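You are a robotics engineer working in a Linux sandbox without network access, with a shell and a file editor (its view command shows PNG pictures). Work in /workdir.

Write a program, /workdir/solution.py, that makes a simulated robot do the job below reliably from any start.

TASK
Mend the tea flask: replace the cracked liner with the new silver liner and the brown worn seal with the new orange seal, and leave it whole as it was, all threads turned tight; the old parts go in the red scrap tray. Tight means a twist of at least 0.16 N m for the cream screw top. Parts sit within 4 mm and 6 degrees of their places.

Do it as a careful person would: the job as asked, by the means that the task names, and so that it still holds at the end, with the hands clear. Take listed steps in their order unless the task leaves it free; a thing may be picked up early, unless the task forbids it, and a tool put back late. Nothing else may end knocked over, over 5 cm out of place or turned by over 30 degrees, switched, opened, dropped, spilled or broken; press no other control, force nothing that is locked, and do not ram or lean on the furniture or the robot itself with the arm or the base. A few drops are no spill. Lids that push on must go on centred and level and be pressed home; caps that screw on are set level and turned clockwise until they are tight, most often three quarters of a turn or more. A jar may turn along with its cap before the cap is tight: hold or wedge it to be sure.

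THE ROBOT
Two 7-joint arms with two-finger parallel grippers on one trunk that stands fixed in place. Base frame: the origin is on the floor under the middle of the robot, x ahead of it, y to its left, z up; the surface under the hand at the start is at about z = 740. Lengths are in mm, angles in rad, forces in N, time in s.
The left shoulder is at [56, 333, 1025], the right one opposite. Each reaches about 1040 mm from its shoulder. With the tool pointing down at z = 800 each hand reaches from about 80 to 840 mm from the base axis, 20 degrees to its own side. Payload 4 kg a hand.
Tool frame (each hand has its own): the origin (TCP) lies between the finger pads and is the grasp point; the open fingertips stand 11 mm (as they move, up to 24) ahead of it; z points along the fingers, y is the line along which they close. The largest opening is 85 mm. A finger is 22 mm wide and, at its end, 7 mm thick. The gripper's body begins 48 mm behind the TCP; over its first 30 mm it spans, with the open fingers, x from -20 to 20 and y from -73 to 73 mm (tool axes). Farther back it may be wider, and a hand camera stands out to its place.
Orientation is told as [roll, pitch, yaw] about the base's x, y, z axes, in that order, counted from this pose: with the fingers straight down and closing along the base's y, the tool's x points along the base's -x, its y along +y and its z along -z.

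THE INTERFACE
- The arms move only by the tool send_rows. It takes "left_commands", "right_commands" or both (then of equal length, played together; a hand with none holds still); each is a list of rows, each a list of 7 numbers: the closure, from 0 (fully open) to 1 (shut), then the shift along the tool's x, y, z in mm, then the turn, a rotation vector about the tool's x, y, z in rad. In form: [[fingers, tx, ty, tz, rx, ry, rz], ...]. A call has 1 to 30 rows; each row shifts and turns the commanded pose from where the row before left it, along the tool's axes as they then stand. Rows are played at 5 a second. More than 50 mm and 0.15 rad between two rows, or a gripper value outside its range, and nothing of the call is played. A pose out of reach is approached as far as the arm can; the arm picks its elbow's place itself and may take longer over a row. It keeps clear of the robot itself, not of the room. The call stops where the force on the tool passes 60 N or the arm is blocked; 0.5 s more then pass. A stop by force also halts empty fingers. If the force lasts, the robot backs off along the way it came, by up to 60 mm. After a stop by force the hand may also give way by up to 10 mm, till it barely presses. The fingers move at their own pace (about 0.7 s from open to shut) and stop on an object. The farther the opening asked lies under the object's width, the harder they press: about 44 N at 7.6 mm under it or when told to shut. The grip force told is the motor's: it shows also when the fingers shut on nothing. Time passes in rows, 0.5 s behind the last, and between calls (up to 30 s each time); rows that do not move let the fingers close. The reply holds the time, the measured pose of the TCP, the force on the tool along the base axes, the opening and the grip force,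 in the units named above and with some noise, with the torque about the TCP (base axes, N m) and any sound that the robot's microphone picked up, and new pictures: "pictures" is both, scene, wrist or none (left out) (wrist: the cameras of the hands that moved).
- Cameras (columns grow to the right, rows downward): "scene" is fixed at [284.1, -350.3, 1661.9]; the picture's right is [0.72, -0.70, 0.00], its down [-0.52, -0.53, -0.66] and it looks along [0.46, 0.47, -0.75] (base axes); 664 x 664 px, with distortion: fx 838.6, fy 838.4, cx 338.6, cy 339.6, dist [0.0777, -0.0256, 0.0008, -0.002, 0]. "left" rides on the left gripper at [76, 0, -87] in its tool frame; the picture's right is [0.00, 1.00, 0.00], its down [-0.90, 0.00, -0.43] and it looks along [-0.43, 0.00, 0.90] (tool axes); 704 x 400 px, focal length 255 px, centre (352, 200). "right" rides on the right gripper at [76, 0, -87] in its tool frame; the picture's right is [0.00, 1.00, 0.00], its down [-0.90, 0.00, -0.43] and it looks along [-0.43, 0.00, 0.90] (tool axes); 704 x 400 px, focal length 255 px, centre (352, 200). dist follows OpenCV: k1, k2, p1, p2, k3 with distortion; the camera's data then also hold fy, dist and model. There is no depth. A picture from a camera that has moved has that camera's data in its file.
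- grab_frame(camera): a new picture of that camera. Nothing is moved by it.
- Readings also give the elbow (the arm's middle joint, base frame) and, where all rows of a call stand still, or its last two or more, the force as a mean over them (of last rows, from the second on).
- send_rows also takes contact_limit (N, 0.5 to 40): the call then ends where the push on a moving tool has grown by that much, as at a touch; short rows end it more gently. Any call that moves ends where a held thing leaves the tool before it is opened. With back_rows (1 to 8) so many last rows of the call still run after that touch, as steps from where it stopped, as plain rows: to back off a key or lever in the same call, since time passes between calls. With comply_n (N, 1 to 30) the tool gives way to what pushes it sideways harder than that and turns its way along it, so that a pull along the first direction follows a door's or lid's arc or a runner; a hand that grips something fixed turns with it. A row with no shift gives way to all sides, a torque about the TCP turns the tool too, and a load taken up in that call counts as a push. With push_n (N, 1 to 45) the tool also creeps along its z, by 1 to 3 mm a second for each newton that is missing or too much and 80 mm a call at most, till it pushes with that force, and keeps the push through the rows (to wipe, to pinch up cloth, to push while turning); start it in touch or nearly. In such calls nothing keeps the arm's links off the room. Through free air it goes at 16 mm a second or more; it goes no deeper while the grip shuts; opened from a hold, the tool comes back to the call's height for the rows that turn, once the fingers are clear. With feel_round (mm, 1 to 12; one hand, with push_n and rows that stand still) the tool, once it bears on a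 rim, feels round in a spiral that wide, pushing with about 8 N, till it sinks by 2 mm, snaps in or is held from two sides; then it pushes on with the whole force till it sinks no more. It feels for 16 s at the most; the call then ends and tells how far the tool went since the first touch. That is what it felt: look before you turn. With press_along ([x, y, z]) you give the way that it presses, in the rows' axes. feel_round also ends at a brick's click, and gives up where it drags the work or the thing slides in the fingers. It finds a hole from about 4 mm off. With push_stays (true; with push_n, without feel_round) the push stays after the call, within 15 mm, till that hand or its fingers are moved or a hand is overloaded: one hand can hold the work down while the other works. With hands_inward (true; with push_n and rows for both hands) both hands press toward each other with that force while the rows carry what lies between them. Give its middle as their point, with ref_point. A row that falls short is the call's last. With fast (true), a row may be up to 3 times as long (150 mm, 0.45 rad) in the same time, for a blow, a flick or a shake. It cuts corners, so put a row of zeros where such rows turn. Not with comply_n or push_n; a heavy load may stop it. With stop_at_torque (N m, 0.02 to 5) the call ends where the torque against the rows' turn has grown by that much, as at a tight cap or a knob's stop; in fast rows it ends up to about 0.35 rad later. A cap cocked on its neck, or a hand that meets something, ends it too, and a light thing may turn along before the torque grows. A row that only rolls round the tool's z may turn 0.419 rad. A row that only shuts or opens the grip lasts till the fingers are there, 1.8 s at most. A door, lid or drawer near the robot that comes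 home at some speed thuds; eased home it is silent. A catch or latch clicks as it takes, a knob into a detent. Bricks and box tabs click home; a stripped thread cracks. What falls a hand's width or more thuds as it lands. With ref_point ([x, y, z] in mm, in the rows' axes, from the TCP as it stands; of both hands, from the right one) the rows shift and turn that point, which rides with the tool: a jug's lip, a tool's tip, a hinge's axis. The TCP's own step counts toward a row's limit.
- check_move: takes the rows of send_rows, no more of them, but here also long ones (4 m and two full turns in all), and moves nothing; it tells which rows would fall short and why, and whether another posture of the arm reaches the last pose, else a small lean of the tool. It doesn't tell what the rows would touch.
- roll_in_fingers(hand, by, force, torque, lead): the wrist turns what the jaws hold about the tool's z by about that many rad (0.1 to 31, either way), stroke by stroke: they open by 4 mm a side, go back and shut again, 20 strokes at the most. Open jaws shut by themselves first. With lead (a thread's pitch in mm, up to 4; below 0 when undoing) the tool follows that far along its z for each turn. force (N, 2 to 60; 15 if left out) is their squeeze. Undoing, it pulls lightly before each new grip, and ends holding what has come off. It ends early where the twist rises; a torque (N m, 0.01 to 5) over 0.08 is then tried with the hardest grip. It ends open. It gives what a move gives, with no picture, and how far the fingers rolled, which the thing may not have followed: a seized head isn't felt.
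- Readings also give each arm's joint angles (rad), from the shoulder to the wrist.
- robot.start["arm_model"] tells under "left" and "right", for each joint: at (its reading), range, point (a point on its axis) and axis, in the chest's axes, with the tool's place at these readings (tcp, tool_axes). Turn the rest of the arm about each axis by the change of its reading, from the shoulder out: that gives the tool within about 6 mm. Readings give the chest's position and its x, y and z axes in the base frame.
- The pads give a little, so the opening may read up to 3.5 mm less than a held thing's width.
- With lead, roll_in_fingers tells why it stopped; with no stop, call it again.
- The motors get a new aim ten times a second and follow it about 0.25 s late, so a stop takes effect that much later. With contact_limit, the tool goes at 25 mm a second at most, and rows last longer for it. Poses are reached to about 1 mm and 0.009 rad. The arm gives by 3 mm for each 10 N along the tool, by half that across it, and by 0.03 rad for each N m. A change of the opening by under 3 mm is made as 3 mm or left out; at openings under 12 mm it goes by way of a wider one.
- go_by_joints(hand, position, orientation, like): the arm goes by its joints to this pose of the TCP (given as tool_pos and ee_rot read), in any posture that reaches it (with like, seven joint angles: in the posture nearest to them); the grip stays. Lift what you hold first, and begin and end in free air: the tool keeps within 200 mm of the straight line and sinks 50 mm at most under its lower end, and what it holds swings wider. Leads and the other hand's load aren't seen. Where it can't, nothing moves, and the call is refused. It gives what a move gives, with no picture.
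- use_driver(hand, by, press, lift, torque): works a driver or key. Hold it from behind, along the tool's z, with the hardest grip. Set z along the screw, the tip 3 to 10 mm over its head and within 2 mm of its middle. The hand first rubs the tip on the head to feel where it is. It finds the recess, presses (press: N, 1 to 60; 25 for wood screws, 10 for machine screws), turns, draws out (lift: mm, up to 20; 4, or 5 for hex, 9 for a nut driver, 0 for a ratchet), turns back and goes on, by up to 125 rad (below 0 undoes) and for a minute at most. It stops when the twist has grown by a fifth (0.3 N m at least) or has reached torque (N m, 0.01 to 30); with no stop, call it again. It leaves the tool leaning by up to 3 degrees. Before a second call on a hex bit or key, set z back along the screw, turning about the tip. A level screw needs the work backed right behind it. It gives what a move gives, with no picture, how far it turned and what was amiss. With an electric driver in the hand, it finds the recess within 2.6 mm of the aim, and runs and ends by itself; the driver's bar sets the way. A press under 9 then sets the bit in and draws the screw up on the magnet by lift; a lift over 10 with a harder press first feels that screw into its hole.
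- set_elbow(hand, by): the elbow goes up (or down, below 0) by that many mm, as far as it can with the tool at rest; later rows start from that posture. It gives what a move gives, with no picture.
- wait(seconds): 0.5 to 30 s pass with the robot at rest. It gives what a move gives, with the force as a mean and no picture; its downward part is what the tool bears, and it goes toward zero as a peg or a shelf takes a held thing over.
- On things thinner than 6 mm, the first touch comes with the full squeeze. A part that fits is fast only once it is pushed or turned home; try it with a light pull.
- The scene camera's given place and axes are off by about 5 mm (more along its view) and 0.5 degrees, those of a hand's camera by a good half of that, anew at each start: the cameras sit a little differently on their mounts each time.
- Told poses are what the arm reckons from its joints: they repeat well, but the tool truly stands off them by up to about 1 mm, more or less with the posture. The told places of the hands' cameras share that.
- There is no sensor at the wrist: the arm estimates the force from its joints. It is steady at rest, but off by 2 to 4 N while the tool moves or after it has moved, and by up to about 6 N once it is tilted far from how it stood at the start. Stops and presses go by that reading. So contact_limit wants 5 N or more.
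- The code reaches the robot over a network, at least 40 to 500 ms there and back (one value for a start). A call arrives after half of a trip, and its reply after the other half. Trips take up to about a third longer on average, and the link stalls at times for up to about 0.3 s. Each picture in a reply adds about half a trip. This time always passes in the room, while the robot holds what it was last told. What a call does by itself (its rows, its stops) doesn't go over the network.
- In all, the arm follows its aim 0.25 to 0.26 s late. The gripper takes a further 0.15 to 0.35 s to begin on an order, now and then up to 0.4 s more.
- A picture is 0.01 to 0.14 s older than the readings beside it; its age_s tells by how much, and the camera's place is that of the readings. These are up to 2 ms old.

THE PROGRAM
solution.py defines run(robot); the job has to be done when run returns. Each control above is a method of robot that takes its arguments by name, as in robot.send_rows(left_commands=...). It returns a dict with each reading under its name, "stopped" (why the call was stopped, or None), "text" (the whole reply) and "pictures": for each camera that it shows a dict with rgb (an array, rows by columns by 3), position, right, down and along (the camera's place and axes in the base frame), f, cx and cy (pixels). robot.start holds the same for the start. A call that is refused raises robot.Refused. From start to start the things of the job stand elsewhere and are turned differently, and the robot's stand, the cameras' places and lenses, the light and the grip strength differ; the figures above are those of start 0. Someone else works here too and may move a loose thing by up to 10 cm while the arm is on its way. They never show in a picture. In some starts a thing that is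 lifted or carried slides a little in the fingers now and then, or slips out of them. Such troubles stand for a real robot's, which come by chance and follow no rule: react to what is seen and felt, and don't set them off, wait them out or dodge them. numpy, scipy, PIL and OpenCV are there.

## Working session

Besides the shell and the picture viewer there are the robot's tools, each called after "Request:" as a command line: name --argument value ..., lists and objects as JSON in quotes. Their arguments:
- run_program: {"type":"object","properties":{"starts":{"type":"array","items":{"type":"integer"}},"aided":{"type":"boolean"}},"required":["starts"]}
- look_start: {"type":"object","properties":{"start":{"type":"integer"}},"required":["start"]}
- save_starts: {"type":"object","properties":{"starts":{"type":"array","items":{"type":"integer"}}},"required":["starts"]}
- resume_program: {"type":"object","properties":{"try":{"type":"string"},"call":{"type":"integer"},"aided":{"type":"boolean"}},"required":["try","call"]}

Start 0 reads:
time: 0.0
left_tool_pos: [431.5, 330.4, 1122.8]
left_ee_rot: [0.002, -0.002, 0.0]
left_contact_force: [0.0, 0.0, 0.0]
left_ft_torque: [0.0, 0.0, 0.0]
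left_gripper_width: 85.2
left_grip_force: 0.1
left_joint angles: [-0.897, 0.349, -1.276, 1.438, 0.335, 1.597, 2.789]
left_elbow: [138.9, 444.1, 1421.9]
right_tool_pos: [375.0, -27.9, 1095.2]
right_ee_rot: [0.0, 0.0, 0.0]
right_contact_force: [0.0, 0.0, 0.0]
right_ft_torque: [0.0, 0.0, 0.0]
right_gripper_width: 85.2
right_grip_force: 0.0
right_joint angles: [0.768, 0.297, 0.01, 1.346, -0.003, 1.499, 2.384]
right_elbow: [152.0, -248.0, 1426.9]
chest position: [-0.0, 0.1, 1024.8]
chest axes: [[1.0, 0.0, 0.0], [0.0, 1.0, 0.0], [0.0, 0.0, 1.0]]
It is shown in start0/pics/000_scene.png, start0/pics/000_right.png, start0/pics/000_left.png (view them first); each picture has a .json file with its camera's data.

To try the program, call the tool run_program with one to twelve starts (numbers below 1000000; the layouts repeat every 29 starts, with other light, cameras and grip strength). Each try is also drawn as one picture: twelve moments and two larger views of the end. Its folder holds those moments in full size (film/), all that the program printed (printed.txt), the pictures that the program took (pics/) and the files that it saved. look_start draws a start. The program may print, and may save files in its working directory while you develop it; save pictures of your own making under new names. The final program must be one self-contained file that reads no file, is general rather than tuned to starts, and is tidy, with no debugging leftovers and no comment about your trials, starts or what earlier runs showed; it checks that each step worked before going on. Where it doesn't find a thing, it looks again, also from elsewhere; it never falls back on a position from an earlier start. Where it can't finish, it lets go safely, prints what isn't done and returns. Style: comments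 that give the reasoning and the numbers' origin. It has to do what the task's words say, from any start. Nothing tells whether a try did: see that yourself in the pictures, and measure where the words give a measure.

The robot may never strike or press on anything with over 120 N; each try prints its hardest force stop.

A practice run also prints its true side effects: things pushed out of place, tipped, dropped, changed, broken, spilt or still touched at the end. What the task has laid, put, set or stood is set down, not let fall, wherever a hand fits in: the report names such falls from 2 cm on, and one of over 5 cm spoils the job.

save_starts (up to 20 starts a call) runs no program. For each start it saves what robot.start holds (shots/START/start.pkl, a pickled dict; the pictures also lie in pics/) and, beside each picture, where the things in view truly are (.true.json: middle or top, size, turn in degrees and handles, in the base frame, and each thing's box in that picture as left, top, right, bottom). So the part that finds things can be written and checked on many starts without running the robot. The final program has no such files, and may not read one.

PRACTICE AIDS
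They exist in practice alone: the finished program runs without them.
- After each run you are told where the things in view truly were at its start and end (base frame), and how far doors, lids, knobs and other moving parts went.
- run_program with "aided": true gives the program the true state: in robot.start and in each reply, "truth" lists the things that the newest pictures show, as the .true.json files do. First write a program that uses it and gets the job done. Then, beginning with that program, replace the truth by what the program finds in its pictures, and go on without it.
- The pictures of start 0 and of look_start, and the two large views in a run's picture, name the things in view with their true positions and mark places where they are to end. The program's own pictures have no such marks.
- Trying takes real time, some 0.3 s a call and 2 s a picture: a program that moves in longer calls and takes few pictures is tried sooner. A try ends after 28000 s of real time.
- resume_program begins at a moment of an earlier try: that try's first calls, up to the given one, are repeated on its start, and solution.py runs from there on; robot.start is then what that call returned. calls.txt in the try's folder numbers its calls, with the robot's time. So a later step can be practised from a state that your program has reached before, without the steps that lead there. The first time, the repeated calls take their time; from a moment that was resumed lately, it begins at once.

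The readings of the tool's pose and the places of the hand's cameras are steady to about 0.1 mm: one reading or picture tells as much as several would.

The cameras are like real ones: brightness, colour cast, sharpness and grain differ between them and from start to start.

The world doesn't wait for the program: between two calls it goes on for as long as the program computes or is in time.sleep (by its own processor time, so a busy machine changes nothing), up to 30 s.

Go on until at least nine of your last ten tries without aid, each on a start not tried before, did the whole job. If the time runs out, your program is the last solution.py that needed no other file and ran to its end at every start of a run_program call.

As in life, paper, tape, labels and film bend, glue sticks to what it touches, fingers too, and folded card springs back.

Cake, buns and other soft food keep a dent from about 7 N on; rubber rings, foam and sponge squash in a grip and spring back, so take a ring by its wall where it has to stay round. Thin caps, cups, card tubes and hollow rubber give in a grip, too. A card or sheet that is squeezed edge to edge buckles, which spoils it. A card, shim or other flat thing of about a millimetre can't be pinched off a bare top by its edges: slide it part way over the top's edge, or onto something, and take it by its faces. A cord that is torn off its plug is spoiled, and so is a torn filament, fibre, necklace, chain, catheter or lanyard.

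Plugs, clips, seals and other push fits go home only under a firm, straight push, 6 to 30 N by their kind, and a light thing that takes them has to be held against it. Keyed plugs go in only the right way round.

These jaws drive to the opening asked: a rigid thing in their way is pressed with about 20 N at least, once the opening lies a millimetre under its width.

```bash
cd /workdir; ls -laR . | head -50; cat start0/pics/*.json; nproc; free -g; python3 -c "import cv2, scipy, numpy; print(cv2.__version__, scipy.__version__, numpy.__version__)"
```

```text
.:
total 16
drwxr-xr-x  4 agent agent 4096 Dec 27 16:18 .
drwxr-xr-x 22 root  root  4096 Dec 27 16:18 ..
drwxr-xr-x  2 agent agent 4096 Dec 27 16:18 pics
drwxr-xr-x  3 agent agent 4096 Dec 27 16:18 start0

./pics:
total 8
drwxr-xr-x 2 agent agent 4096 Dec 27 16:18 .
drwxr-xr-x 4 agent agent 4096 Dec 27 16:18 ..

./start0:
total 12
drwxr-xr-x 3 agent agent 4096 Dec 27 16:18 .
drwxr-xr-x 4 agent agent 4096 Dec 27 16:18 ..
drwxr-xr-x 2 agent agent 4096 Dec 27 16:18 pics

./start0/pics:
total 1252
drwxr-xr-x 2 agent agent   4096 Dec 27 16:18 .
drwxr-xr-x 3 agent agent   4096 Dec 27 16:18 ..
-rw-r--r-- 1 agent agent    188 Jan  1  1970 000_left.json
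-rw-r--r-- 1 agent agent 299226 Jan  1  1970 000_left.png
-rw-r--r-- 1 agent agent    195 Jan  1  1970 000_right.json
-rw-r--r-- 1 agent agent 282821 Jan  1  1970 000_right.png
-rw-r--r-- 1 agent agent    272 Jan  1  1970 000_scene.json
-rw-r--r-- 1 agent agent 669253 Jan  1  1970 000_scene.png
{"position": [355.1, 330.0, 1209.2], "right": [0.0015, 1.0, 0.0023], "down": [0.9028, -0.0024, 0.43], "along": [0.43, 0.0014, -0.9028], "f": 254.9, "cx": 352.0, "cy": 200.0, "age_s": 0.12}{"position": [299.2, -28.5, 1182.2], "right": [0.0015, 1.0, -0.0003], "down": [0.9032, -0.0012, 0.4292], "along": [0.4292, -0.0009, -0.9032], "f": 254.9, "cx": 352.0, "cy": 200.0, "age_s": 0.108}{"position": [284.1, -350.3, 1661.9], "right": [0.7154, -0.6988, 0.0], "down": [-0.5225, -0.5349, -0.664], "along": [0.464, 0.475, -0.7477], "f": 838.6, "cx": 338.6, "cy": 339.6, "fy": 838.4, "dist": [0.0777, -0.0256, 0.0008, -0.002, 0], "model": "radial", "age_s": 0.106}2
               total        used        free      shared  buff/cache   available
Mem:               3           0           3           0           0           3
Swap:              0           0           0
4.12.0 1.16.1 2.3.5
```

View /workdir/start0/pics/000_scene.png

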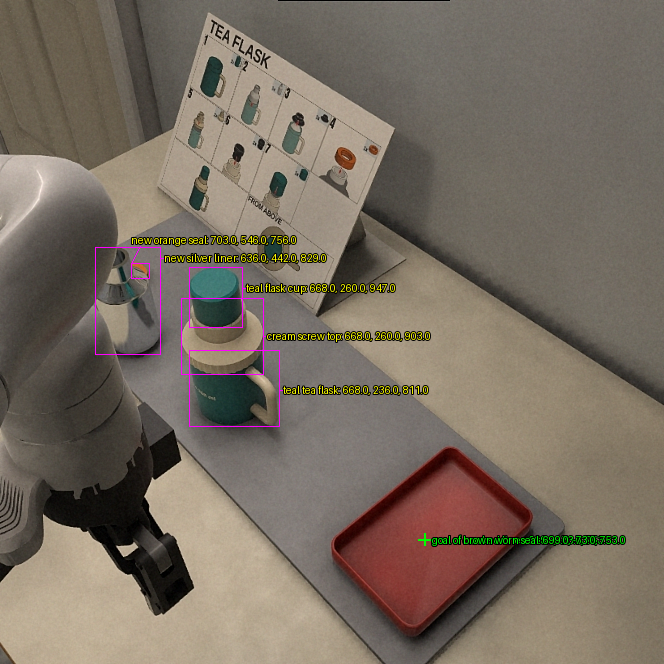

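View /workdir/start0/pics/000_right.png

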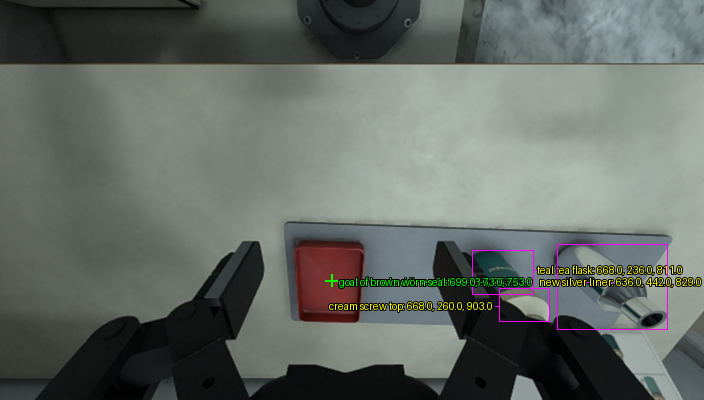

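View /workdir/start0/pics/000_left.png

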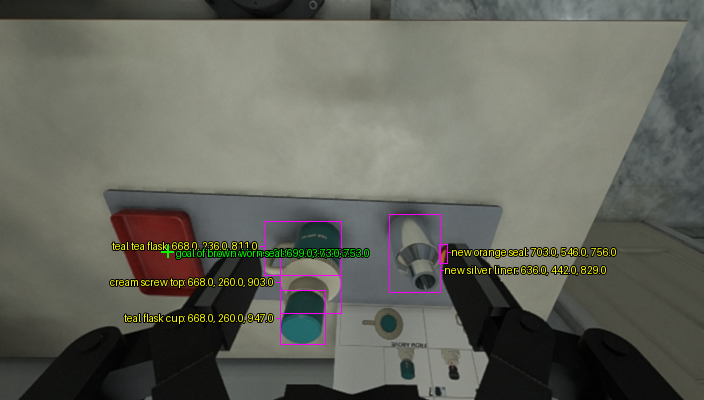

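Request:
save_starts --starts '[0,1,2,3,4,5,6,7,8,9,10,11,12,13,14]'

```text
shots/0: start.pkl, pics/000_scene.true.json, pics/000_right.true.json, pics/000_left.true.json
shots/1: start.pkl, pics/000_scene.true.json, pics/000_right.true.json, pics/000_left.true.json
shots/2: start.pkl, pics/000_scene.true.json, pics/000_right.true.json, pics/000_left.true.json
shots/3: start.pkl, pics/000_scene.true.json, pics/000_right.true.json, pics/000_left.true.json
shots/4: start.pkl, pics/000_scene.true.json, pics/000_right.true.json, pics/000_left.true.json
shots/5: start.pkl, pics/000_scene.true.json, pics/000_right.true.json, pics/000_left.true.json
shots/6: start.pkl, pics/000_scene.true.json, pics/000_right.true.json, pics/000_left.true.json
shots/7: start.pkl, pics/000_scene.true.json, pics/000_right.true.json, pics/000_left.true.json
shots/8: start.pkl, pics/000_scene.true.json, pics/000_right.true.json, pics/000_left.true.json
shots/9: start.pkl, pics/000_scene.true.json, pics/000_right.true.json, pics/000_left.true.json
shots/10: start.pkl, pics/000_scene.true.json, pics/000_right.true.json, pics/000_left.true.json
shots/11: start.pkl, pics/000_scene.true.json, pics/000_right.true.json, pics/000_left.true.json
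shots/12: start.pkl, pics/000_scene.true.json, pics/000_right.true.json, pics/000_left.true.json
shots/13: start.pkl, pics/000_scene.true.json, pics/000_right.true.json, pics/000_left.true.json
shots/14: start.pkl, pics/000_scene.true.json, pics/000_right.true.json, pics/000_left.true.json
```

```bash
cd /workdir; python3 -c "
from PIL import Image
im=Image.open('start0/pics/000_scene.png').crop((150,0,410,320)).resize((1040,1280),Image.LANCZOS); im.save('/tmp/c.png')"
```

```text
(no output)
```

View /tmp/c.png

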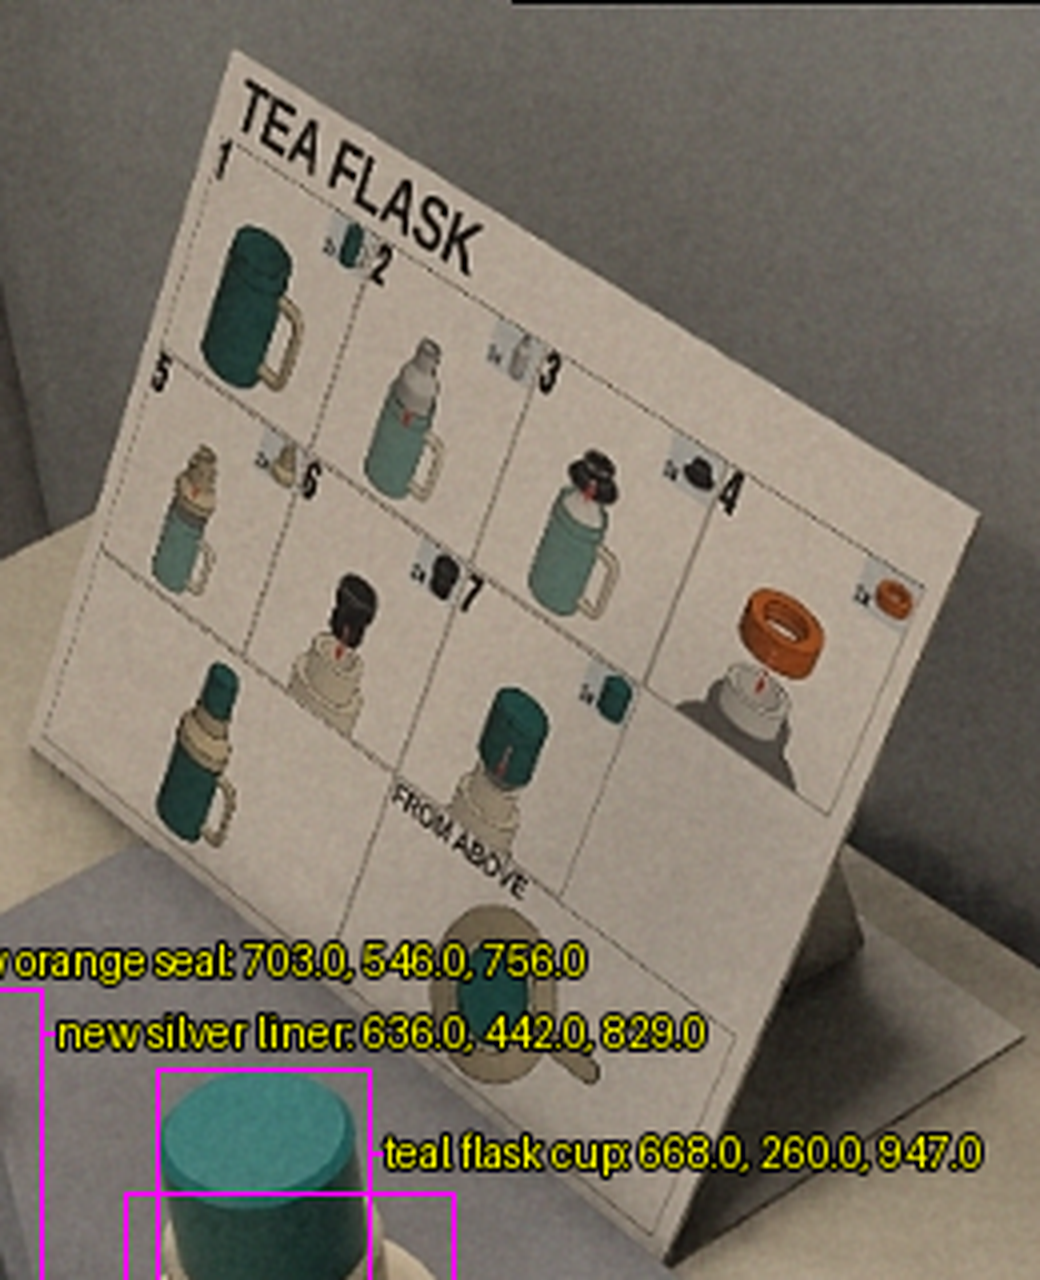

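Request:
save_starts --starts '[15,16,17,18,19,20,21,22,23,24,25,26,27,28]'

```text
shots/15: start.pkl, pics/000_scene.true.json, pics/000_right.true.json, pics/000_left.true.json
shots/16: start.pkl, pics/000_scene.true.json, pics/000_right.true.json, pics/000_left.true.json
shots/17: start.pkl, pics/000_scene.true.json, pics/000_right.true.json, pics/000_left.true.json
shots/18: start.pkl, pics/000_scene.true.json, pics/000_right.true.json, pics/000_left.true.json
shots/19: start.pkl, pics/000_scene.true.json, pics/000_right.true.json, pics/000_left.true.json
shots/20: start.pkl, pics/000_scene.true.json, pics/000_right.true.json, pics/000_left.true.json
shots/21: start.pkl, pics/000_scene.true.json, pics/000_right.true.json, pics/000_left.true.json
shots/22: start.pkl, pics/000_scene.true.json, pics/000_right.true.json, pics/000_left.true.json
shots/23: start.pkl, pics/000_scene.true.json, pics/000_right.true.json, pics/000_left.true.json
shots/24: start.pkl, pics/000_scene.true.json, pics/000_right.true.json, pics/000_left.true.json
shots/25: start.pkl, pics/000_scene.true.json, pics/000_right.true.json, pics/000_left.true.json
shots/26: start.pkl, pics/000_scene.true.json, pics/000_right.true.json, pics/000_left.true.json
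shots/27: start.pkl, pics/000_scene.true.json, pics/000_right.true.json, pics/000_left.true.json
shots/28: start.pkl, pics/000_scene.true.json, pics/000_right.true.json, pics/000_left.true.json
```

```bash
cd /workdir; cat shots/0/pics/000_scene.true.json; echo; ls shots/0/pics; python3 -c "
import pickle
s=pickle.load(open('shots/0/start.pkl','rb'))
for k,v in s.items():
    if k=='pictures':
        for c in v: print(c,{a:(b if a!='rgb' else b.shape) for a,b in v[c].items()})
    else: print(k,':',v)
"
```

```text
{"time_s": 0.0, "things": [{"name": "teal tea flask", "centre": [668.0, 236.0, 811.0], "size": [142.0, 94.0, 125.0], "yaw": -89.0, "tilt": 0, "foot_top_z": [749.0, 874.0], "box": [189, 350, 279, 426]}, {"name": "new silver liner", "centre": [636.0, 442.0, 829.0], "size": [76.0, 76.0, 160.0], "yaw": 170.0, "tilt": 0, "foot_top_z": [749.0, 909.0], "box": [95, 247, 160, 354]}, {"name": "new orange seal", "centre": [703.0, 546.0, 756.0], "size": [51.0, 51.0, 14.0], "yaw": -133.0, "tilt": 0, "foot_top_z": [749.0, 763.0], "box": [131, 263, 149, 278]}, {"name": "teal flask cup", "centre": [668.0, 260.0, 947.0], "size": [58.0, 58.0, 46.0], "yaw": -89.0, "tilt": 0, "foot_top_z": [924.0, 970.0], "box": [189, 267, 242, 327]}, {"name": "cream screw top", "centre": [668.0, 260.0, 903.0], "size": [101.0, 101.0, 85.0], "yaw": -89.0, "tilt": 0, "foot_top_z": [861.0, 946.0], "box": [181, 298, 263, 374]}, {"name": "scrap", "top": [699.0, -73.0, 753.0], "size": [134.0, 204.0], "yaw": -92.0}]}
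000_left.json
000_left.png
000_left.true.json
000_right.json
000_right.png
000_right.true.json
000_scene.json
000_scene.png
000_scene.true.json
stopped : None
text : time: 0.0
left_tool_pos: [431.5, 330.4, 1122.8]
left_ee_rot: [0.002, -0.002, 0.0]
left_contact_force: [0.0, 0.0, 0.0]
left_ft_torque: [0.0, 0.0, 0.0]
left_gripper_width: 85.2
left_grip_force: 0.1
left_joint angles: [-0.897, 0.349, -1.276, 1.438, 0.335, 1.597, 2.789]
left_elbow: [138.9, 444.1, 1421.9]
right_tool_pos: [375.0, -27.9, 1095.2]
right_ee_rot: [0.0, 0.0, 0.0]
right_contact_force: [0.0, 0.0, 0.0]
right_ft_torque: [0.0, 0.0, 0.0]
right_gripper_width: 85.2
right_grip_force: 0.0
right_joint angles: [0.768, 0.297, 0.01, 1.346, -0.003, 1.499, 2.384]
right_elbow: [152.0, -248.0, 1426.9]
chest position: [-0.0, 0.1, 1024.8]
chest axes: [[1.0, 0.0, 0.0], [0.0, 1.0, 0.0], [0.0, 0.0, 1.0]]
time : 0.0
left_tool_pos : [431.5, 330.4, 1122.8]
left_ee_rot : [0.002, -0.002, 0.0]
left_contact_force : [0.0, 0.0, 0.0]
left_ft_torque : [0.0, 0.0, 0.0]
left_gripper_width : 85.2
left_grip_force : 0.1
left_joint angles : [-0.897, 0.349, -1.276, 1.438, 0.335, 1.597, 2.789]
left_elbow : [138.9, 444.1, 1421.9]
right_tool_pos : [375.0, -27.9, 1095.2]
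right_ee_rot : [0.0, 0.0, 0.0]
right_contact_force : [0.0, 0.0, 0.0]
right_ft_torque : [0.0, 0.0, 0.0]
right_gripper_width : 85.2
right_grip_force : 0.0
right_joint angles : [0.768, 0.297, 0.01, 1.346, -0.003, 1.499, 2.384]
right_elbow : [152.0, -248.0, 1426.9]
chest position : [-0.0, 0.1, 1024.8]
chest axes : [[1.0, 0.0, 0.0], [0.0, 1.0, 0.0], [0.0, 0.0, 1.0]]
scene {'position': array([ 284.1, -350.3, 1661.9]), 'right': array([ 0.7154, -0.6988,  0.    ]), 'down': array([-0.5225, -0.5349, -0.664 ]), 'along': array([ 0.464 ,  0.475 , -0.7477]), 'f': 838.6, 'cx': 338.6, 'cy': 339.6, 'fy': 838.4, 'dist': array([ 0.0777, -0.0256,  0.0008, -0.002 ,  0.    ]), 'model': 'radial', 'age_s': 0.106, 'rgb': (664, 664, 3)}
right {'position': array([ 299.2,  -28.5, 1182.2]), 'right': array([ 1.5e-03,  1.0e+00, -3.0e-04]), 'down': array([ 0.9032, -0.0012,  0.4292]), 'along': array([ 4.292e-01, -9.000e-04, -9.032e-01]), 'f': 254.9, 'cx': 352.0, 'cy': 200.0, 'age_s': 0.108, 'rgb': (400, 704, 3)}
left {'position': array([ 355.1,  330. , 1209.2]), 'right': array([0.0015, 1.    , 0.0023]), 'down': array([ 0.9028, -0.0024,  0.43  ]), 'along': array([ 0.43  ,  0.0014, -0.9028]), 'f': 254.9, 'cx': 352.0, 'cy': 200.0, 'age_s': 0.12, 'rgb': (400, 704, 3)}
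arm_model : {'left': {'at': [-0.89675, 0.34907, -1.27549, 1.43815, 0.33598, 1.59628, 2.78921], 'range': [[-3.05433, 3.05433], [-2.19911, 2.19911], [-3.05433, 3.05433], [0.03491, 2.53073], [-3.05433, 3.05433], [-2.04204, 2.04204], [-3.05433, 3.05433]], 'point': [[60.0, 330.0, -128.4], [55.8, 333.4, 0.0], [95.7, 393.5, 197.7], [138.5, 444.1, 397.5], [331.9, 366.6, 404.9], [431.3, 329.9, 407.6], [431.4, 330.1, 240.2]], 'axis': [[0.0, 0.0, -1.0], [-0.7813, 0.6242, 0.0], [0.2135, 0.2672, 0.9397], [0.3339, 0.884, -0.3272], [0.9383, -0.3449, 0.0257], [0.3449, 0.9386, 0.0025], [0.001, 0.0023, -1.0]], 'slides': [False, False, False, False, False, False, False], 'tcp': [431.5, 330.5, 98.1], 'tool_axes': [[-1.0, -0.0003, -0.001], [-0.0003, 1.0, 0.0023], [0.001, 0.0023, -1.0]]}, 'right': {'at': [0.76847, 0.29671, 0.0103, 1.346, -0.00314, 1.49924, 2.38325], 'range': [[-3.05433, 3.05433], [-2.19911, 2.19911], [-3.05433, 3.05433], [0.03491, 2.53073], [-3.05433, 3.05433], [-2.04204, 2.04204], [-3.05433, 3.05433]], 'point': [[60.0, -330.0, -128.4], [63.7, -333.9, 0.0], [112.4, -295.7, 201.2], [152.2, -248.3, 402.4], [298.7, -100.7, 387.4], [375.3, -27.9, 379.8], [375.1, -27.8, 212.3]], 'axis': [[0.0, 0.0, 1.0], [-0.6951, 0.719, 0.0], [-0.2102, -0.2032, -0.9563], [-0.688, 0.7257, -0.003], [-0.724, -0.6861, 0.0717], [-0.6878, 0.7259, 0.0001], [0.0002, 0.0001, 1.0]], 'slides': [False, False, False, False, False, False, False], 'tcp': [375.1, -27.8, 70.3], 'tool_axes': [[-1.0, -0.0002, 0.0002], [-0.0002, 1.0, -0.0001], [-0.0002, -0.0001, -1.0]]}}
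```

```bash
cd /workdir; python3 -c "
import pickle,json,numpy as np
from PIL import Image
for i in range(29):
    s=pickle.load(open(f'shots/{i}/start.pkl','rb'))
    T={}
    for c in ['scene','left','right']:
        for t in json.load(open(f'shots/{i}/pics/000_{c}.true.json'))['things']:
            T.setdefault(t['name'],t)
    print(i,'L',s['left_tool_pos'],'R',s['right_tool_pos'],'cam',s['pictures']['scene']['position'], s['pictures']['scene']['f'],s['chest position'])
    for n,t in T.items(): print('    ',n,t.get('centre',t.get('top')),t['size'],t['yaw'],t.get('foot_top_z'))
for c,(w,h),nc in [('scene',(332,332),6),('left',(352,200),5),('right',(352,200),5)]:
    nr=(29+nc-1)//nc
    M=Image.new('RGB',(w*nc,h*nr))
    for i in range(29):
        s=pickle.load(open(f'shots/{i}/start.pkl','rb'))
        M.paste(Image.fromarray(s['pictures'][c]['rgb']).resize((w,h),Image.LANCZOS),(i%nc*w,i//nc*h))
    M.save(f'/tmp/m_{c}.png')
"
```

```text
0 L [431.5, 330.4, 1122.8] R [375.0, -27.9, 1095.2] cam [ 284.1 -350.3 1661.9] 838.6 [-0.0, 0.1, 1024.8]
     teal tea flask [668.0, 236.0, 811.0] [142.0, 94.0, 125.0] -89.0 [749.0, 874.0]
     new silver liner [636.0, 442.0, 829.0] [76.0, 76.0, 160.0] 170.0 [749.0, 909.0]
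     new orange seal [703.0, 546.0, 756.0] [51.0, 51.0, 14.0] -133.0 [749.0, 763.0]
     teal flask cup [668.0, 260.0, 947.0] [58.0, 58.0, 46.0] -89.0 [924.0, 970.0]
     cream screw top [668.0, 260.0, 903.0] [101.0, 101.0, 85.0] -89.0 [861.0, 946.0]
     scrap [699.0, -73.0, 753.0] [134.0, 204.0] -92.0 None
1 L [439.7, 136.7, 1137.3] R [343.0, -154.0, 1185.1] cam [ 116.4 -744.1 1850.1] 896.1 [0.1, -0.1, 1024.8]
     teal tea flask [670.0, 5.0, 811.0] [142.0, 94.0, 125.0] -95.0 [749.0, 874.0]
     new silver liner [642.0, 198.0, 829.0] [76.0, 76.0, 160.0] 149.0 [749.0, 909.0]
     new orange seal [613.0, 302.0, 756.0] [51.0, 51.0, 14.0] 157.0 [749.0, 763.0]
     teal flask cup [672.0, 29.0, 947.0] [58.0, 58.0, 46.0] -95.0 [924.0, 970.0]
     cream screw top [672.0, 29.0, 903.0] [101.0, 101.0, 85.0] -95.0 [861.0, 946.0]
     scrap [687.0, -203.0, 753.0] [134.0, 204.0] -90.0 None
2 L [334.4, 314.9, 1187.4] R [376.2, -4.6, 1094.6] cam [  18.7  925.2 1494.8] 591.3 [-0.1, -0.0, 1024.8]
     teal tea flask [685.0, 347.0, 811.0] [142.0, 94.0, 125.0] -100.0 [749.0, 874.0]
     new silver liner [555.0, 404.0, 829.0] [76.0, 76.0, 160.0] 47.0 [749.0, 909.0]
     new orange seal [505.0, 618.0, 756.0] [51.0, 51.0, 14.0] -29.0 [749.0, 763.0]
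     teal flask cup [689.0, 371.0, 947.0] [58.0, 58.0, 46.0] -100.0 [924.0, 970.0]
     cream screw top [689.0, 371.0, 903.0] [101.0, 101.0, 85.0] -100.0 [861.0, 946.0]
     scrap [634.0, -14.0, 753.0] [134.0, 204.0] -90.0 None
     red scrap tray [634.0, -14.0, 764.0] [140.0, 210.0, 30.0] -90.0 [749.0, 779.0]
3 L [298.7, 585.9, 1167.6] R [341.9, -156.0, 1164.4] cam [ 206.  1070.2 1903.6] 896.1 [-0.0, -0.2, 1024.8]
     teal tea flask [611.0, 104.0, 811.0] [142.0, 94.0, 125.0] -40.0 [749.0, 874.0]
     new silver liner [375.0, 359.0, 777.0] [76.0, 76.0, 160.0] 90.0 [733.0, 822.0]
     new orange seal [682.0, 299.0, 756.0] [51.0, 51.0, 14.0] 4.0 [749.0, 763.0]
     teal flask cup [592.0, 120.0, 947.0] [58.0, 58.0, 46.0] -40.0 [924.0, 970.0]
     cream screw top [592.0, 120.0, 903.0] [101.0, 101.0, 85.0] -40.0 [861.0, 946.0]
     scrap [616.0, -232.0, 753.0] [134.0, 204.0] -90.0 None
4 L [360.1, 108.9, 1184.4] R [348.0, -143.1, 1208.3] cam [ 193.2  780.1 1587.7] 645.4 [-0.1, 0.0, 1025.1]
     teal tea flask [647.0, 18.0, 811.0] [142.0, 94.0, 125.0] -43.0 [749.0, 874.0]
     new silver liner [647.0, 314.0, 829.0] [76.0, 76.0, 160.0] -143.0 [749.0, 909.0]
     new orange seal [677.0, 183.0, 756.0] [51.0, 51.0, 14.0] -41.0 [749.0, 763.0]
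     teal flask cup [629.0, 34.0, 947.0] [58.0, 58.0, 46.0] -43.0 [924.0, 970.0]
     cream screw top [629.0, 34.0, 903.0] [101.0, 101.0, 85.0] -43.0 [861.0, 946.0]
     scrap [654.0, -193.0, 753.0] [134.0, 204.0] -90.0 None
5 L [391.0, 378.0, 1147.7] R [458.9, -27.4, 1146.3] cam [ 252.   848.  1549.7] 852.8 [0.1, -0.1, 1024.9]
     teal tea flask [682.0, 256.0, 811.0] [142.0, 94.0, 125.0] -65.0 [749.0, 874.0]
     new silver liner [757.0, 464.0, 829.0] [76.0, 76.0, 160.0] -121.0 [749.0, 909.0]
     new orange seal [643.0, 478.0, 756.0] [51.0, 51.0, 14.0] -73.0 [749.0, 763.0]
     teal flask cup [672.0, 277.0, 947.0] [58.0, 58.0, 46.0] -65.0 [924.0, 970.0]
     cream screw top [672.0, 277.0, 903.0] [101.0, 101.0, 85.0] -65.0 [861.0, 946.0]
     scrap [691.0, 35.0, 753.0] [134.0, 204.0] -124.0 None
6 L [386.8, 249.4, 1120.8] R [366.2, -85.4, 1169.1] cam [ 395.1  916.1 1515.9] 741.3 [0.2, -0.0, 1024.9]
     teal tea flask [680.0, 158.0, 811.0] [142.0, 94.0, 125.0] -49.0 [749.0, 874.0]
     new silver liner [712.0, 350.0, 829.0] [76.0, 76.0, 160.0] 55.0 [749.0, 909.0]
     new orange seal [712.0, 503.0, 756.0] [51.0, 51.0, 14.0] -88.0 [749.0, 763.0]
     teal flask cup [664.0, 177.0, 947.0] [58.0, 58.0, 46.0] -49.0 [924.0, 970.0]
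     cream screw top [664.0, 177.0, 903.0] [101.0, 101.0, 85.0] -49.0 [861.0, 946.0]
     scrap [655.0, -185.0, 753.0] [134.0, 204.0] -90.0 None
7 L [371.8, 269.1, 1165.2] R [365.8, -88.4, 1174.7] cam [ 262.1  819.3 1629.3] 693.5 [-0.1, -0.1, 1024.9]
     teal tea flask [717.0, 197.0, 811.0] [142.0, 94.0, 125.0] -50.0 [749.0, 874.0]
     new silver liner [484.0, 454.0, 777.0] [76.0, 76.0, 160.0] 95.0 [725.0, 830.0]
     new orange seal [758.0, 425.0, 756.0] [51.0, 51.0, 14.0] -21.0 [749.0, 763.0]
     teal flask cup [701.0, 216.0, 947.0] [58.0, 58.0, 46.0] -50.0 [924.0, 970.0]
     cream screw top [701.0, 216.0, 903.0] [101.0, 101.0, 85.0] -50.0 [861.0, 946.0]
     scrap [727.0, -144.0, 753.0] [134.0, 204.0] -92.0 None
8 L [395.2, 235.8, 1140.5] R [374.0, -45.1, 1133.5] cam [ 405.7  970.1 1593.2] 701.0 [0.1, -0.1, 1024.8]
     teal tea flask [599.0, 168.0, 811.0] [142.0, 94.0, 125.0] -113.0 [749.0, 874.0]
     new silver liner [592.0, 629.0, 829.0] [76.0, 76.0, 160.0] -81.0 [749.0, 909.0]
     new orange seal [644.0, 501.0, 756.0] [51.0, 51.0, 14.0] 96.0 [749.0, 763.0]
     teal flask cup [609.0, 190.0, 947.0] [58.0, 58.0, 46.0] -113.0 [924.0, 970.0]
     cream screw top [609.0, 190.0, 903.0] [101.0, 101.0, 85.0] -113.0 [861.0, 946.0]
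     scrap [613.0, -69.0, 753.0] [134.0, 204.0] -94.0 None
     red scrap tray [613.0, -69.0, 764.0] [140.0, 210.0, 30.0] -94.0 [749.0, 779.0]
9 L [360.7, 541.7, 1118.2] R [452.5, 83.3, 1095.2] cam [ 312.  1066.2 1560.7] 746.8 [0.1, -0.1, 1024.9]
     teal tea flask [593.0, 405.0, 811.0] [142.0, 94.0, 125.0] -125.0 [749.0, 874.0]
     new silver liner [396.0, 595.0, 778.0] [76.0, 76.0, 160.0] -88.0 [732.0, 824.0]
     new orange seal [632.0, 597.0, 756.0] [51.0, 51.0, 14.0] -102.0 [749.0, 763.0]
     teal flask cup [607.0, 425.0, 947.0] [58.0, 58.0, 46.0] -125.0 [924.0, 970.0]
     cream screw top [607.0, 425.0, 903.0] [101.0, 101.0, 85.0] -125.0 [861.0, 946.0]
     scrap [671.0, 193.0, 753.0] [134.0, 204.0] 78.0 None
     red scrap tray [671.0, 193.0, 764.0] [140.0, 210.0, 30.0] 78.0 [749.0, 779.0]
10 L [315.3, 206.8, 1221.9] R [368.0, -77.3, 1178.1] cam [ 148.1  945.8 1462. ] 650.9 [-0.1, 0.0, 1024.8]
     teal tea flask [586.0, 155.0, 811.0] [142.0, 94.0, 125.0] -117.0 [749.0, 874.0]
     new silver liner [593.0, 357.0, 829.0] [76.0, 76.0, 160.0] -57.0 [749.0, 909.0]
     new orange seal [588.0, 472.0, 756.0] [51.0, 51.0, 14.0] 20.0 [749.0, 763.0]
     teal flask cup [597.0, 176.0, 947.0] [58.0, 58.0, 46.0] -117.0 [924.0, 970.0]
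     cream screw top [597.0, 176.0, 903.0] [101.0, 101.0, 85.0] -117.0 [861.0, 946.0]
     scrap [656.0, -117.0, 753.0] [134.0, 204.0] -91.0 None
11 L [395.6, 232.9, 1182.8] R [446.7, -107.4, 1120.6] cam [ 229.5  642.3 1702.9] 815.2 [-0.0, 0.1, 1024.7]
     teal tea flask [662.0, 163.0, 811.0] [142.0, 94.0, 125.0] -71.0 [749.0, 874.0]
     new silver liner [625.0, 360.0, 829.0] [76.0, 76.0, 160.0] -14.0 [749.0, 909.0]
     new orange seal [533.0, 344.0, 756.0] [51.0, 51.0, 14.0] -107.0 [749.0, 763.0]
     teal flask cup [655.0, 186.0, 947.0] [58.0, 58.0, 46.0] -71.0 [924.0, 970.0]
     cream screw top [655.0, 186.0, 903.0] [101.0, 101.0, 85.0] -71.0 [861.0, 946.0]
     scrap [717.0, -226.0, 753.0] [134.0, 204.0] -85.0 None
12 L [359.9, 286.3, 1153.9] R [362.3, -102.3, 1156.5] cam [ 277.8  819.5 1597.9] 714.2 [0.1, -0.0, 1024.8]
     teal tea flask [599.0, 173.0, 811.0] [142.0, 94.0, 125.0] -98.0 [749.0, 874.0]
     new silver liner [717.0, 460.0, 829.0] [76.0, 76.0, 160.0] -176.0 [749.0, 909.0]
     new orange seal [613.0, 357.0, 756.0] [51.0, 51.0, 14.0] 46.0 [749.0, 763.0]
     teal flask cup [602.0, 197.0, 947.0] [58.0, 58.0, 46.0] -98.0 [924.0, 970.0]
     cream screw top [602.0, 197.0, 903.0] [101.0, 101.0, 85.0] -98.0 [861.0, 946.0]
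     scrap [660.0, -186.0, 753.0] [134.0, 204.0] -90.0 None
13 L [335.7, 426.4, 1175.3] R [375.5, 13.8, 1224.4] cam [ 349.   770.5 1778.6] 777.2 [0.0, 0.0, 1025.1]
     teal tea flask [723.0, 389.0, 811.0] [142.0, 94.0, 125.0] -54.0 [749.0, 874.0]
     new silver liner [772.0, 611.0, 829.0] [76.0, 76.0, 160.0] -140.0 [749.0, 909.0]
     new orange seal [589.0, 490.0, 756.0] [51.0, 51.0, 14.0] -36.0 [749.0, 763.0]
     teal flask cup [709.0, 409.0, 947.0] [58.0, 58.0, 46.0] -54.0 [924.0, 970.0]
     cream screw top [709.0, 409.0, 903.0] [101.0, 101.0, 85.0] -54.0 [861.0, 946.0]
     scrap [640.0, -52.0, 753.0] [134.0, 204.0] -97.0 None
14 L [399.5, 227.8, 1135.5] R [343.1, -154.8, 1172.3] cam [ 273.3  762.2 1708.2] 834.7 [-0.1, 0.0, 1024.8]
     teal tea flask [670.0, 77.0, 811.0] [142.0, 94.0, 125.0] -103.0 [749.0, 874.0]
     new silver liner [765.0, 330.0, 829.0] [76.0, 76.0, 160.0] 2.0 [749.0, 909.0]
     new orange seal [659.0, 432.0, 756.0] [51.0, 51.0, 14.0] -47.0 [749.0, 763.0]
     teal flask cup [675.0, 101.0, 947.0] [58.0, 58.0, 46.0] -103.0 [924.0, 970.0]
     cream screw top [675.0, 101.0, 903.0] [101.0, 101.0, 85.0] -103.0 [861.0, 946.0]
     scrap [752.0, -145.0, 753.0] [134.0, 204.0] -89.0 None
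15 L [407.1, 359.8, 1119.9] R [375.7, -19.6, 1128.0] cam [ 163.5  727.3 1679.3] 730.4 [-0.1, -0.1, 1024.8]
     teal tea flask [653.0, 339.0, 811.0] [142.0, 94.0, 125.0] -66.0 [749.0, 874.0]
     new silver liner [729.0, 569.0, 829.0] [76.0, 76.0, 160.0] 176.0 [749.0, 909.0]
     new orange seal [629.0, 548.0, 756.0] [51.0, 51.0, 14.0] 34.0 [749.0, 763.0]
     teal flask cup [643.0, 361.0, 947.0] [58.0, 58.0, 46.0] -66.0 [924.0, 970.0]
     cream screw top [643.0, 361.0, 903.0] [101.0, 101.0, 85.0] -66.0 [861.0, 946.0]
     scrap [609.0, -98.0, 753.0] [134.0, 204.0] -95.0 None
     red scrap tray [609.0, -98.0, 764.0] [140.0, 210.0, 30.0] -95.0 [749.0, 779.0]
16 L [387.6, 247.0, 1186.8] R [432.2, -154.9, 1095.0] cam [-203.5 1407.4 1912.6] 896.1 [0.1, -0.0, 1024.9]
     teal tea flask [708.0, 126.0, 811.0] [142.0, 94.0, 125.0] -96.0 [749.0, 874.0]
     new silver liner [640.0, 293.0, 829.0] [76.0, 76.0, 160.0] 72.0 [749.0, 909.0]
     new orange seal [738.0, 274.0, 756.0] [51.0, 51.0, 14.0] -63.0 [749.0, 763.0]
     teal flask cup [710.0, 150.0, 947.0] [58.0, 58.0, 46.0] -96.0 [924.0, 970.0]
     cream screw top [710.0, 150.0, 903.0] [101.0, 101.0, 85.0] -96.0 [861.0, 946.0]
     scrap [705.0, -103.0, 753.0] [134.0, 204.0] -90.0 None
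     red scrap tray [705.0, -103.0, 764.0] [140.0, 210.0, 30.0] -90.0 [749.0, 779.0]
17 L [389.7, 244.5, 1141.8] R [370.5, -67.2, 1135.2] cam [ 176.2  739.9 1688. ] 607.2 [-0.1, 0.0, 1024.7]
     teal tea flask [683.0, 232.0, 811.0] [142.0, 94.0, 125.0] -91.0 [749.0, 874.0]
     new silver liner [605.0, 419.0, 829.0] [76.0, 76.0, 160.0] -79.0 [749.0, 909.0]
     new orange seal [729.0, 422.0, 756.0] [51.0, 51.0, 14.0] 25.0 [749.0, 763.0]
     teal flask cup [683.0, 256.0, 947.0] [58.0, 58.0, 46.0] -91.0 [924.0, 970.0]
     cream screw top [683.0, 256.0, 903.0] [101.0, 101.0, 85.0] -91.0 [861.0, 946.0]
     scrap [646.0, -91.0, 753.0] [134.0, 204.0] -91.0 None
18 L [416.8, 348.6, 1137.1] R [375.6, -23.3, 1095.1] cam [ 163.3 1098.2 1889.4] 896.1 [0.1, -0.1, 1024.8]
     teal tea flask [613.0, 306.0, 811.0] [142.0, 94.0, 125.0] -48.0 [749.0, 874.0]
     new silver liner [716.0, 576.0, 829.0] [76.0, 76.0, 160.0] -6.0 [749.0, 909.0]
     new orange seal [604.0, 608.0, 756.0] [51.0, 51.0, 14.0] -164.0 [749.0, 763.0]
     teal flask cup [597.0, 324.0, 947.0] [58.0, 58.0, 46.0] -48.0 [924.0, 970.0]
     cream screw top [597.0, 324.0, 903.0] [101.0, 101.0, 85.0] -48.0 [861.0, 946.0]
     scrap [677.0, -89.0, 753.0] [134.0, 204.0] -89.0 None
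19 L [406.4, 214.9, 1139.1] R [369.2, -75.8, 1178.6] cam [ 119.1 -761.9 1681.5] 896.1 [0.0, 0.0, 1024.8]
     teal tea flask [688.0, 123.0, 811.0] [142.0, 94.0, 125.0] -109.0 [749.0, 874.0]
     new silver liner [688.0, 292.0, 829.0] [76.0, 76.0, 160.0] 40.0 [749.0, 909.0]
     new orange seal [546.0, 501.0, 756.0] [51.0, 51.0, 14.0] -167.0 [749.0, 763.0]
     teal flask cup [695.0, 146.0, 947.0] [58.0, 58.0, 46.0] -109.0 [924.0, 970.0]
     cream screw top [695.0, 146.0, 903.0] [101.0, 101.0, 85.0] -109.0 [861.0, 946.0]
     scrap [693.0, -80.0, 753.0] [134.0, 204.0] -87.0 None
20 L [406.6, 361.7, 1133.7] R [367.9, -76.2, 1176.8] cam [ 229.8  184.  1871.1] 706.8 [-0.0, 0.1, 1025.0]
     teal tea flask [683.0, 247.0, 811.0] [142.0, 94.0, 125.0] -53.0 [749.0, 874.0]
     new silver liner [639.0, 512.0, 829.0] [76.0, 76.0, 160.0] -62.0 [749.0, 909.0]
     new orange seal [647.0, 383.0, 756.0] [51.0, 51.0, 14.0] -100.0 [749.0, 763.0]
     teal flask cup [669.0, 266.0, 947.0] [58.0, 58.0, 46.0] -53.0 [924.0, 970.0]
     cream screw top [669.0, 266.0, 903.0] [101.0, 101.0, 85.0] -53.0 [861.0, 946.0]
     scrap [655.0, -85.0, 753.0] [134.0, 204.0] -90.0 None
21 L [356.9, 118.6, 1156.8] R [413.9, -200.4, 1135.2] cam [ -41.1 1453.8 1853.4] 896.1 [-0.0, -0.1, 1024.9]
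     teal tea flask [575.0, 36.0, 811.0] [142.0, 94.0, 125.0] -106.0 [749.0, 874.0]
     new silver liner [705.0, 423.0, 829.0] [76.0, 76.0, 160.0] -55.0 [749.0, 909.0]
     new orange seal [664.0, 260.0, 756.0] [51.0, 51.0, 14.0] -93.0 [749.0, 763.0]
     teal flask cup [581.0, 59.0, 947.0] [58.0, 58.0, 46.0] -106.0 [924.0, 970.0]
     cream screw top [581.0, 59.0, 903.0] [101.0, 101.0, 85.0] -106.0 [861.0, 946.0]
     scrap [627.0, -220.0, 753.0] [134.0, 204.0] -91.0 None
     red scrap tray [627.0, -220.0, 764.0] [140.0, 210.0, 30.0] -91.0 [749.0, 779.0]
22 L [475.6, 401.9, 1128.3] R [371.5, -62.7, 1171.1] cam [ 366.2  -19.9 1889.7] 765.2 [-0.2, -0.1, 1024.8]
     teal tea flask [689.0, 274.0, 811.0] [142.0, 94.0, 125.0] -68.0 [749.0, 874.0]
     new silver liner [784.0, 482.0, 829.0] [76.0, 76.0, 160.0] 150.0 [749.0, 909.0]
     new orange seal [609.0, 462.0, 756.0] [51.0, 51.0, 14.0] 117.0 [749.0, 763.0]
     teal flask cup [680.0, 296.0, 947.0] [58.0, 58.0, 46.0] -68.0 [924.0, 970.0]
     cream screw top [680.0, 296.0, 903.0] [101.0, 101.0, 85.0] -68.0 [861.0, 946.0]
     scrap [746.0, -95.0, 753.0] [134.0, 204.0] -89.0 None
23 L [365.3, 279.2, 1206.0] R [365.3, -90.2, 1139.0] cam [  79.3 1117.  1624.5] 896.1 [-0.1, -0.1, 1024.8]
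     teal tea flask [558.0, 185.0, 811.0] [142.0, 94.0, 125.0] -123.0 [749.0, 874.0]
     new silver liner [620.0, 379.0, 829.0] [76.0, 76.0, 160.0] -141.0 [749.0, 909.0]
     new orange seal [438.0, 383.0, 756.0] [51.0, 51.0, 14.0] 70.0 [749.0, 763.0]
     teal flask cup [571.0, 205.0, 947.0] [58.0, 58.0, 46.0] -123.0 [924.0, 970.0]
     cream screw top [571.0, 205.0, 903.0] [101.0, 101.0, 85.0] -123.0 [861.0, 946.0]
     scrap [573.0, -255.0, 753.0] [134.0, 204.0] -90.0 None
24 L [317.7, 333.3, 1201.4] R [375.2, -18.7, 1223.7] cam [ 471.9 1051.4 1495.7] 764.7 [-0.1, -0.1, 1024.9]
     teal tea flask [651.0, 303.0, 811.0] [142.0, 94.0, 125.0] -108.0 [749.0, 874.0]
     new silver liner [732.0, 557.0, 829.0] [76.0, 76.0, 160.0] 82.0 [749.0, 909.0]
     new orange seal [558.0, 439.0, 756.0] [51.0, 51.0, 14.0] -100.0 [749.0, 763.0]
     teal flask cup [659.0, 326.0, 947.0] [58.0, 58.0, 46.0] -108.0 [924.0, 970.0]
     cream screw top [659.0, 327.0, 903.0] [101.0, 101.0, 85.0] -108.0 [861.0, 946.0]
     scrap [629.0, -87.0, 753.0] [134.0, 204.0] -96.0 None
25 L [450.2, 417.4, 1126.4] R [372.9, -44.1, 1095.4] cam [ 205.3 -181.7 1750.9] 804.9 [0.0, 0.0, 1024.7]
     teal tea flask [695.0, 323.0, 811.0] [142.0, 94.0, 125.0] -60.0 [749.0, 874.0]
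     new silver liner [743.0, 529.0, 829.0] [76.0, 76.0, 160.0] 172.0 [749.0, 909.0]
     new orange seal [584.0, 523.0, 756.0] [51.0, 51.0, 14.0] -92.0 [749.0, 763.0]
     teal flask cup [683.0, 344.0, 947.0] [58.0, 58.0, 46.0] -60.0 [924.0, 970.0]
     cream screw top [683.0, 344.0, 903.0] [101.0, 101.0, 85.0] -60.0 [861.0, 946.0]
     scrap [678.0, -85.0, 753.0] [134.0, 204.0] -93.0 None
26 L [376.9, 390.7, 1172.0] R [376.1, 10.9, 1095.7] cam [ 348.4  819.2 1720.1] 778.6 [0.1, -0.3, 1024.7]
     teal tea flask [616.0, 297.0, 811.0] [142.0, 94.0, 125.0] -101.0 [749.0, 874.0]
     new silver liner [568.0, 477.0, 829.0] [76.0, 76.0, 160.0] -147.0 [749.0, 909.0]
     new orange seal [727.0, 619.0, 756.0] [51.0, 51.0, 14.0] 82.0 [749.0, 763.0]
     teal flask cup [621.0, 321.0, 947.0] [58.0, 58.0, 46.0] -101.0 [924.0, 970.0]
     cream screw top [621.0, 321.0, 903.0] [101.0, 101.0, 85.0] -101.0 [861.0, 946.0]
     scrap [668.0, -86.0, 753.0] [134.0, 204.0] -88.0 None
27 L [423.1, 340.8, 1117.2] R [459.5, -4.9, 1144.3] cam [ 247.9  963.5 1557.8] 688.8 [-0.1, 0.1, 1024.9]
     teal tea flask [663.0, 265.0, 811.0] [142.0, 94.0, 125.0] -64.0 [749.0, 874.0]
     new silver liner [677.0, 586.0, 829.0] [76.0, 76.0, 160.0] -152.0 [749.0, 909.0]
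     new orange seal [562.0, 452.0, 756.0] [51.0, 51.0, 14.0] 4.0 [749.0, 763.0]
     teal flask cup [652.0, 287.0, 947.0] [58.0, 58.0, 46.0] -64.0 [924.0, 970.0]
     cream screw top [652.0, 287.0, 903.0] [101.0, 101.0, 85.0] -64.0 [861.0, 946.0]
     scrap [719.0, -51.0, 753.0] [134.0, 204.0] -88.0 None
28 L [400.7, 226.0, 1140.9] R [442.0, -125.7, 1095.7] cam [-238.6 1420.9 1855.1] 896.1 [-0.1, -0.1, 1024.9]
     teal tea flask [711.0, 105.0, 811.0] [142.0, 94.0, 125.0] -66.0 [749.0, 874.0]
     new silver liner [752.0, 313.0, 829.0] [76.0, 76.0, 160.0] -67.0 [749.0, 909.0]
     new orange seal [657.0, 468.0, 756.0] [51.0, 51.0, 14.0] 82.0 [749.0, 763.0]
     teal flask cup [702.0, 127.0, 947.0] [58.0, 58.0, 46.0] -66.0 [924.0, 970.0]
     cream screw top [702.0, 127.0, 903.0] [101.0, 101.0, 85.0] -66.0 [861.0, 946.0]
     scrap [693.0, -89.0, 753.0] [134.0, 204.0] -93.0 None
     red scrap tray [693.0, -89.0, 764.0] [140.0, 210.0, 30.0] -93.0 [749.0, 779.0]
```

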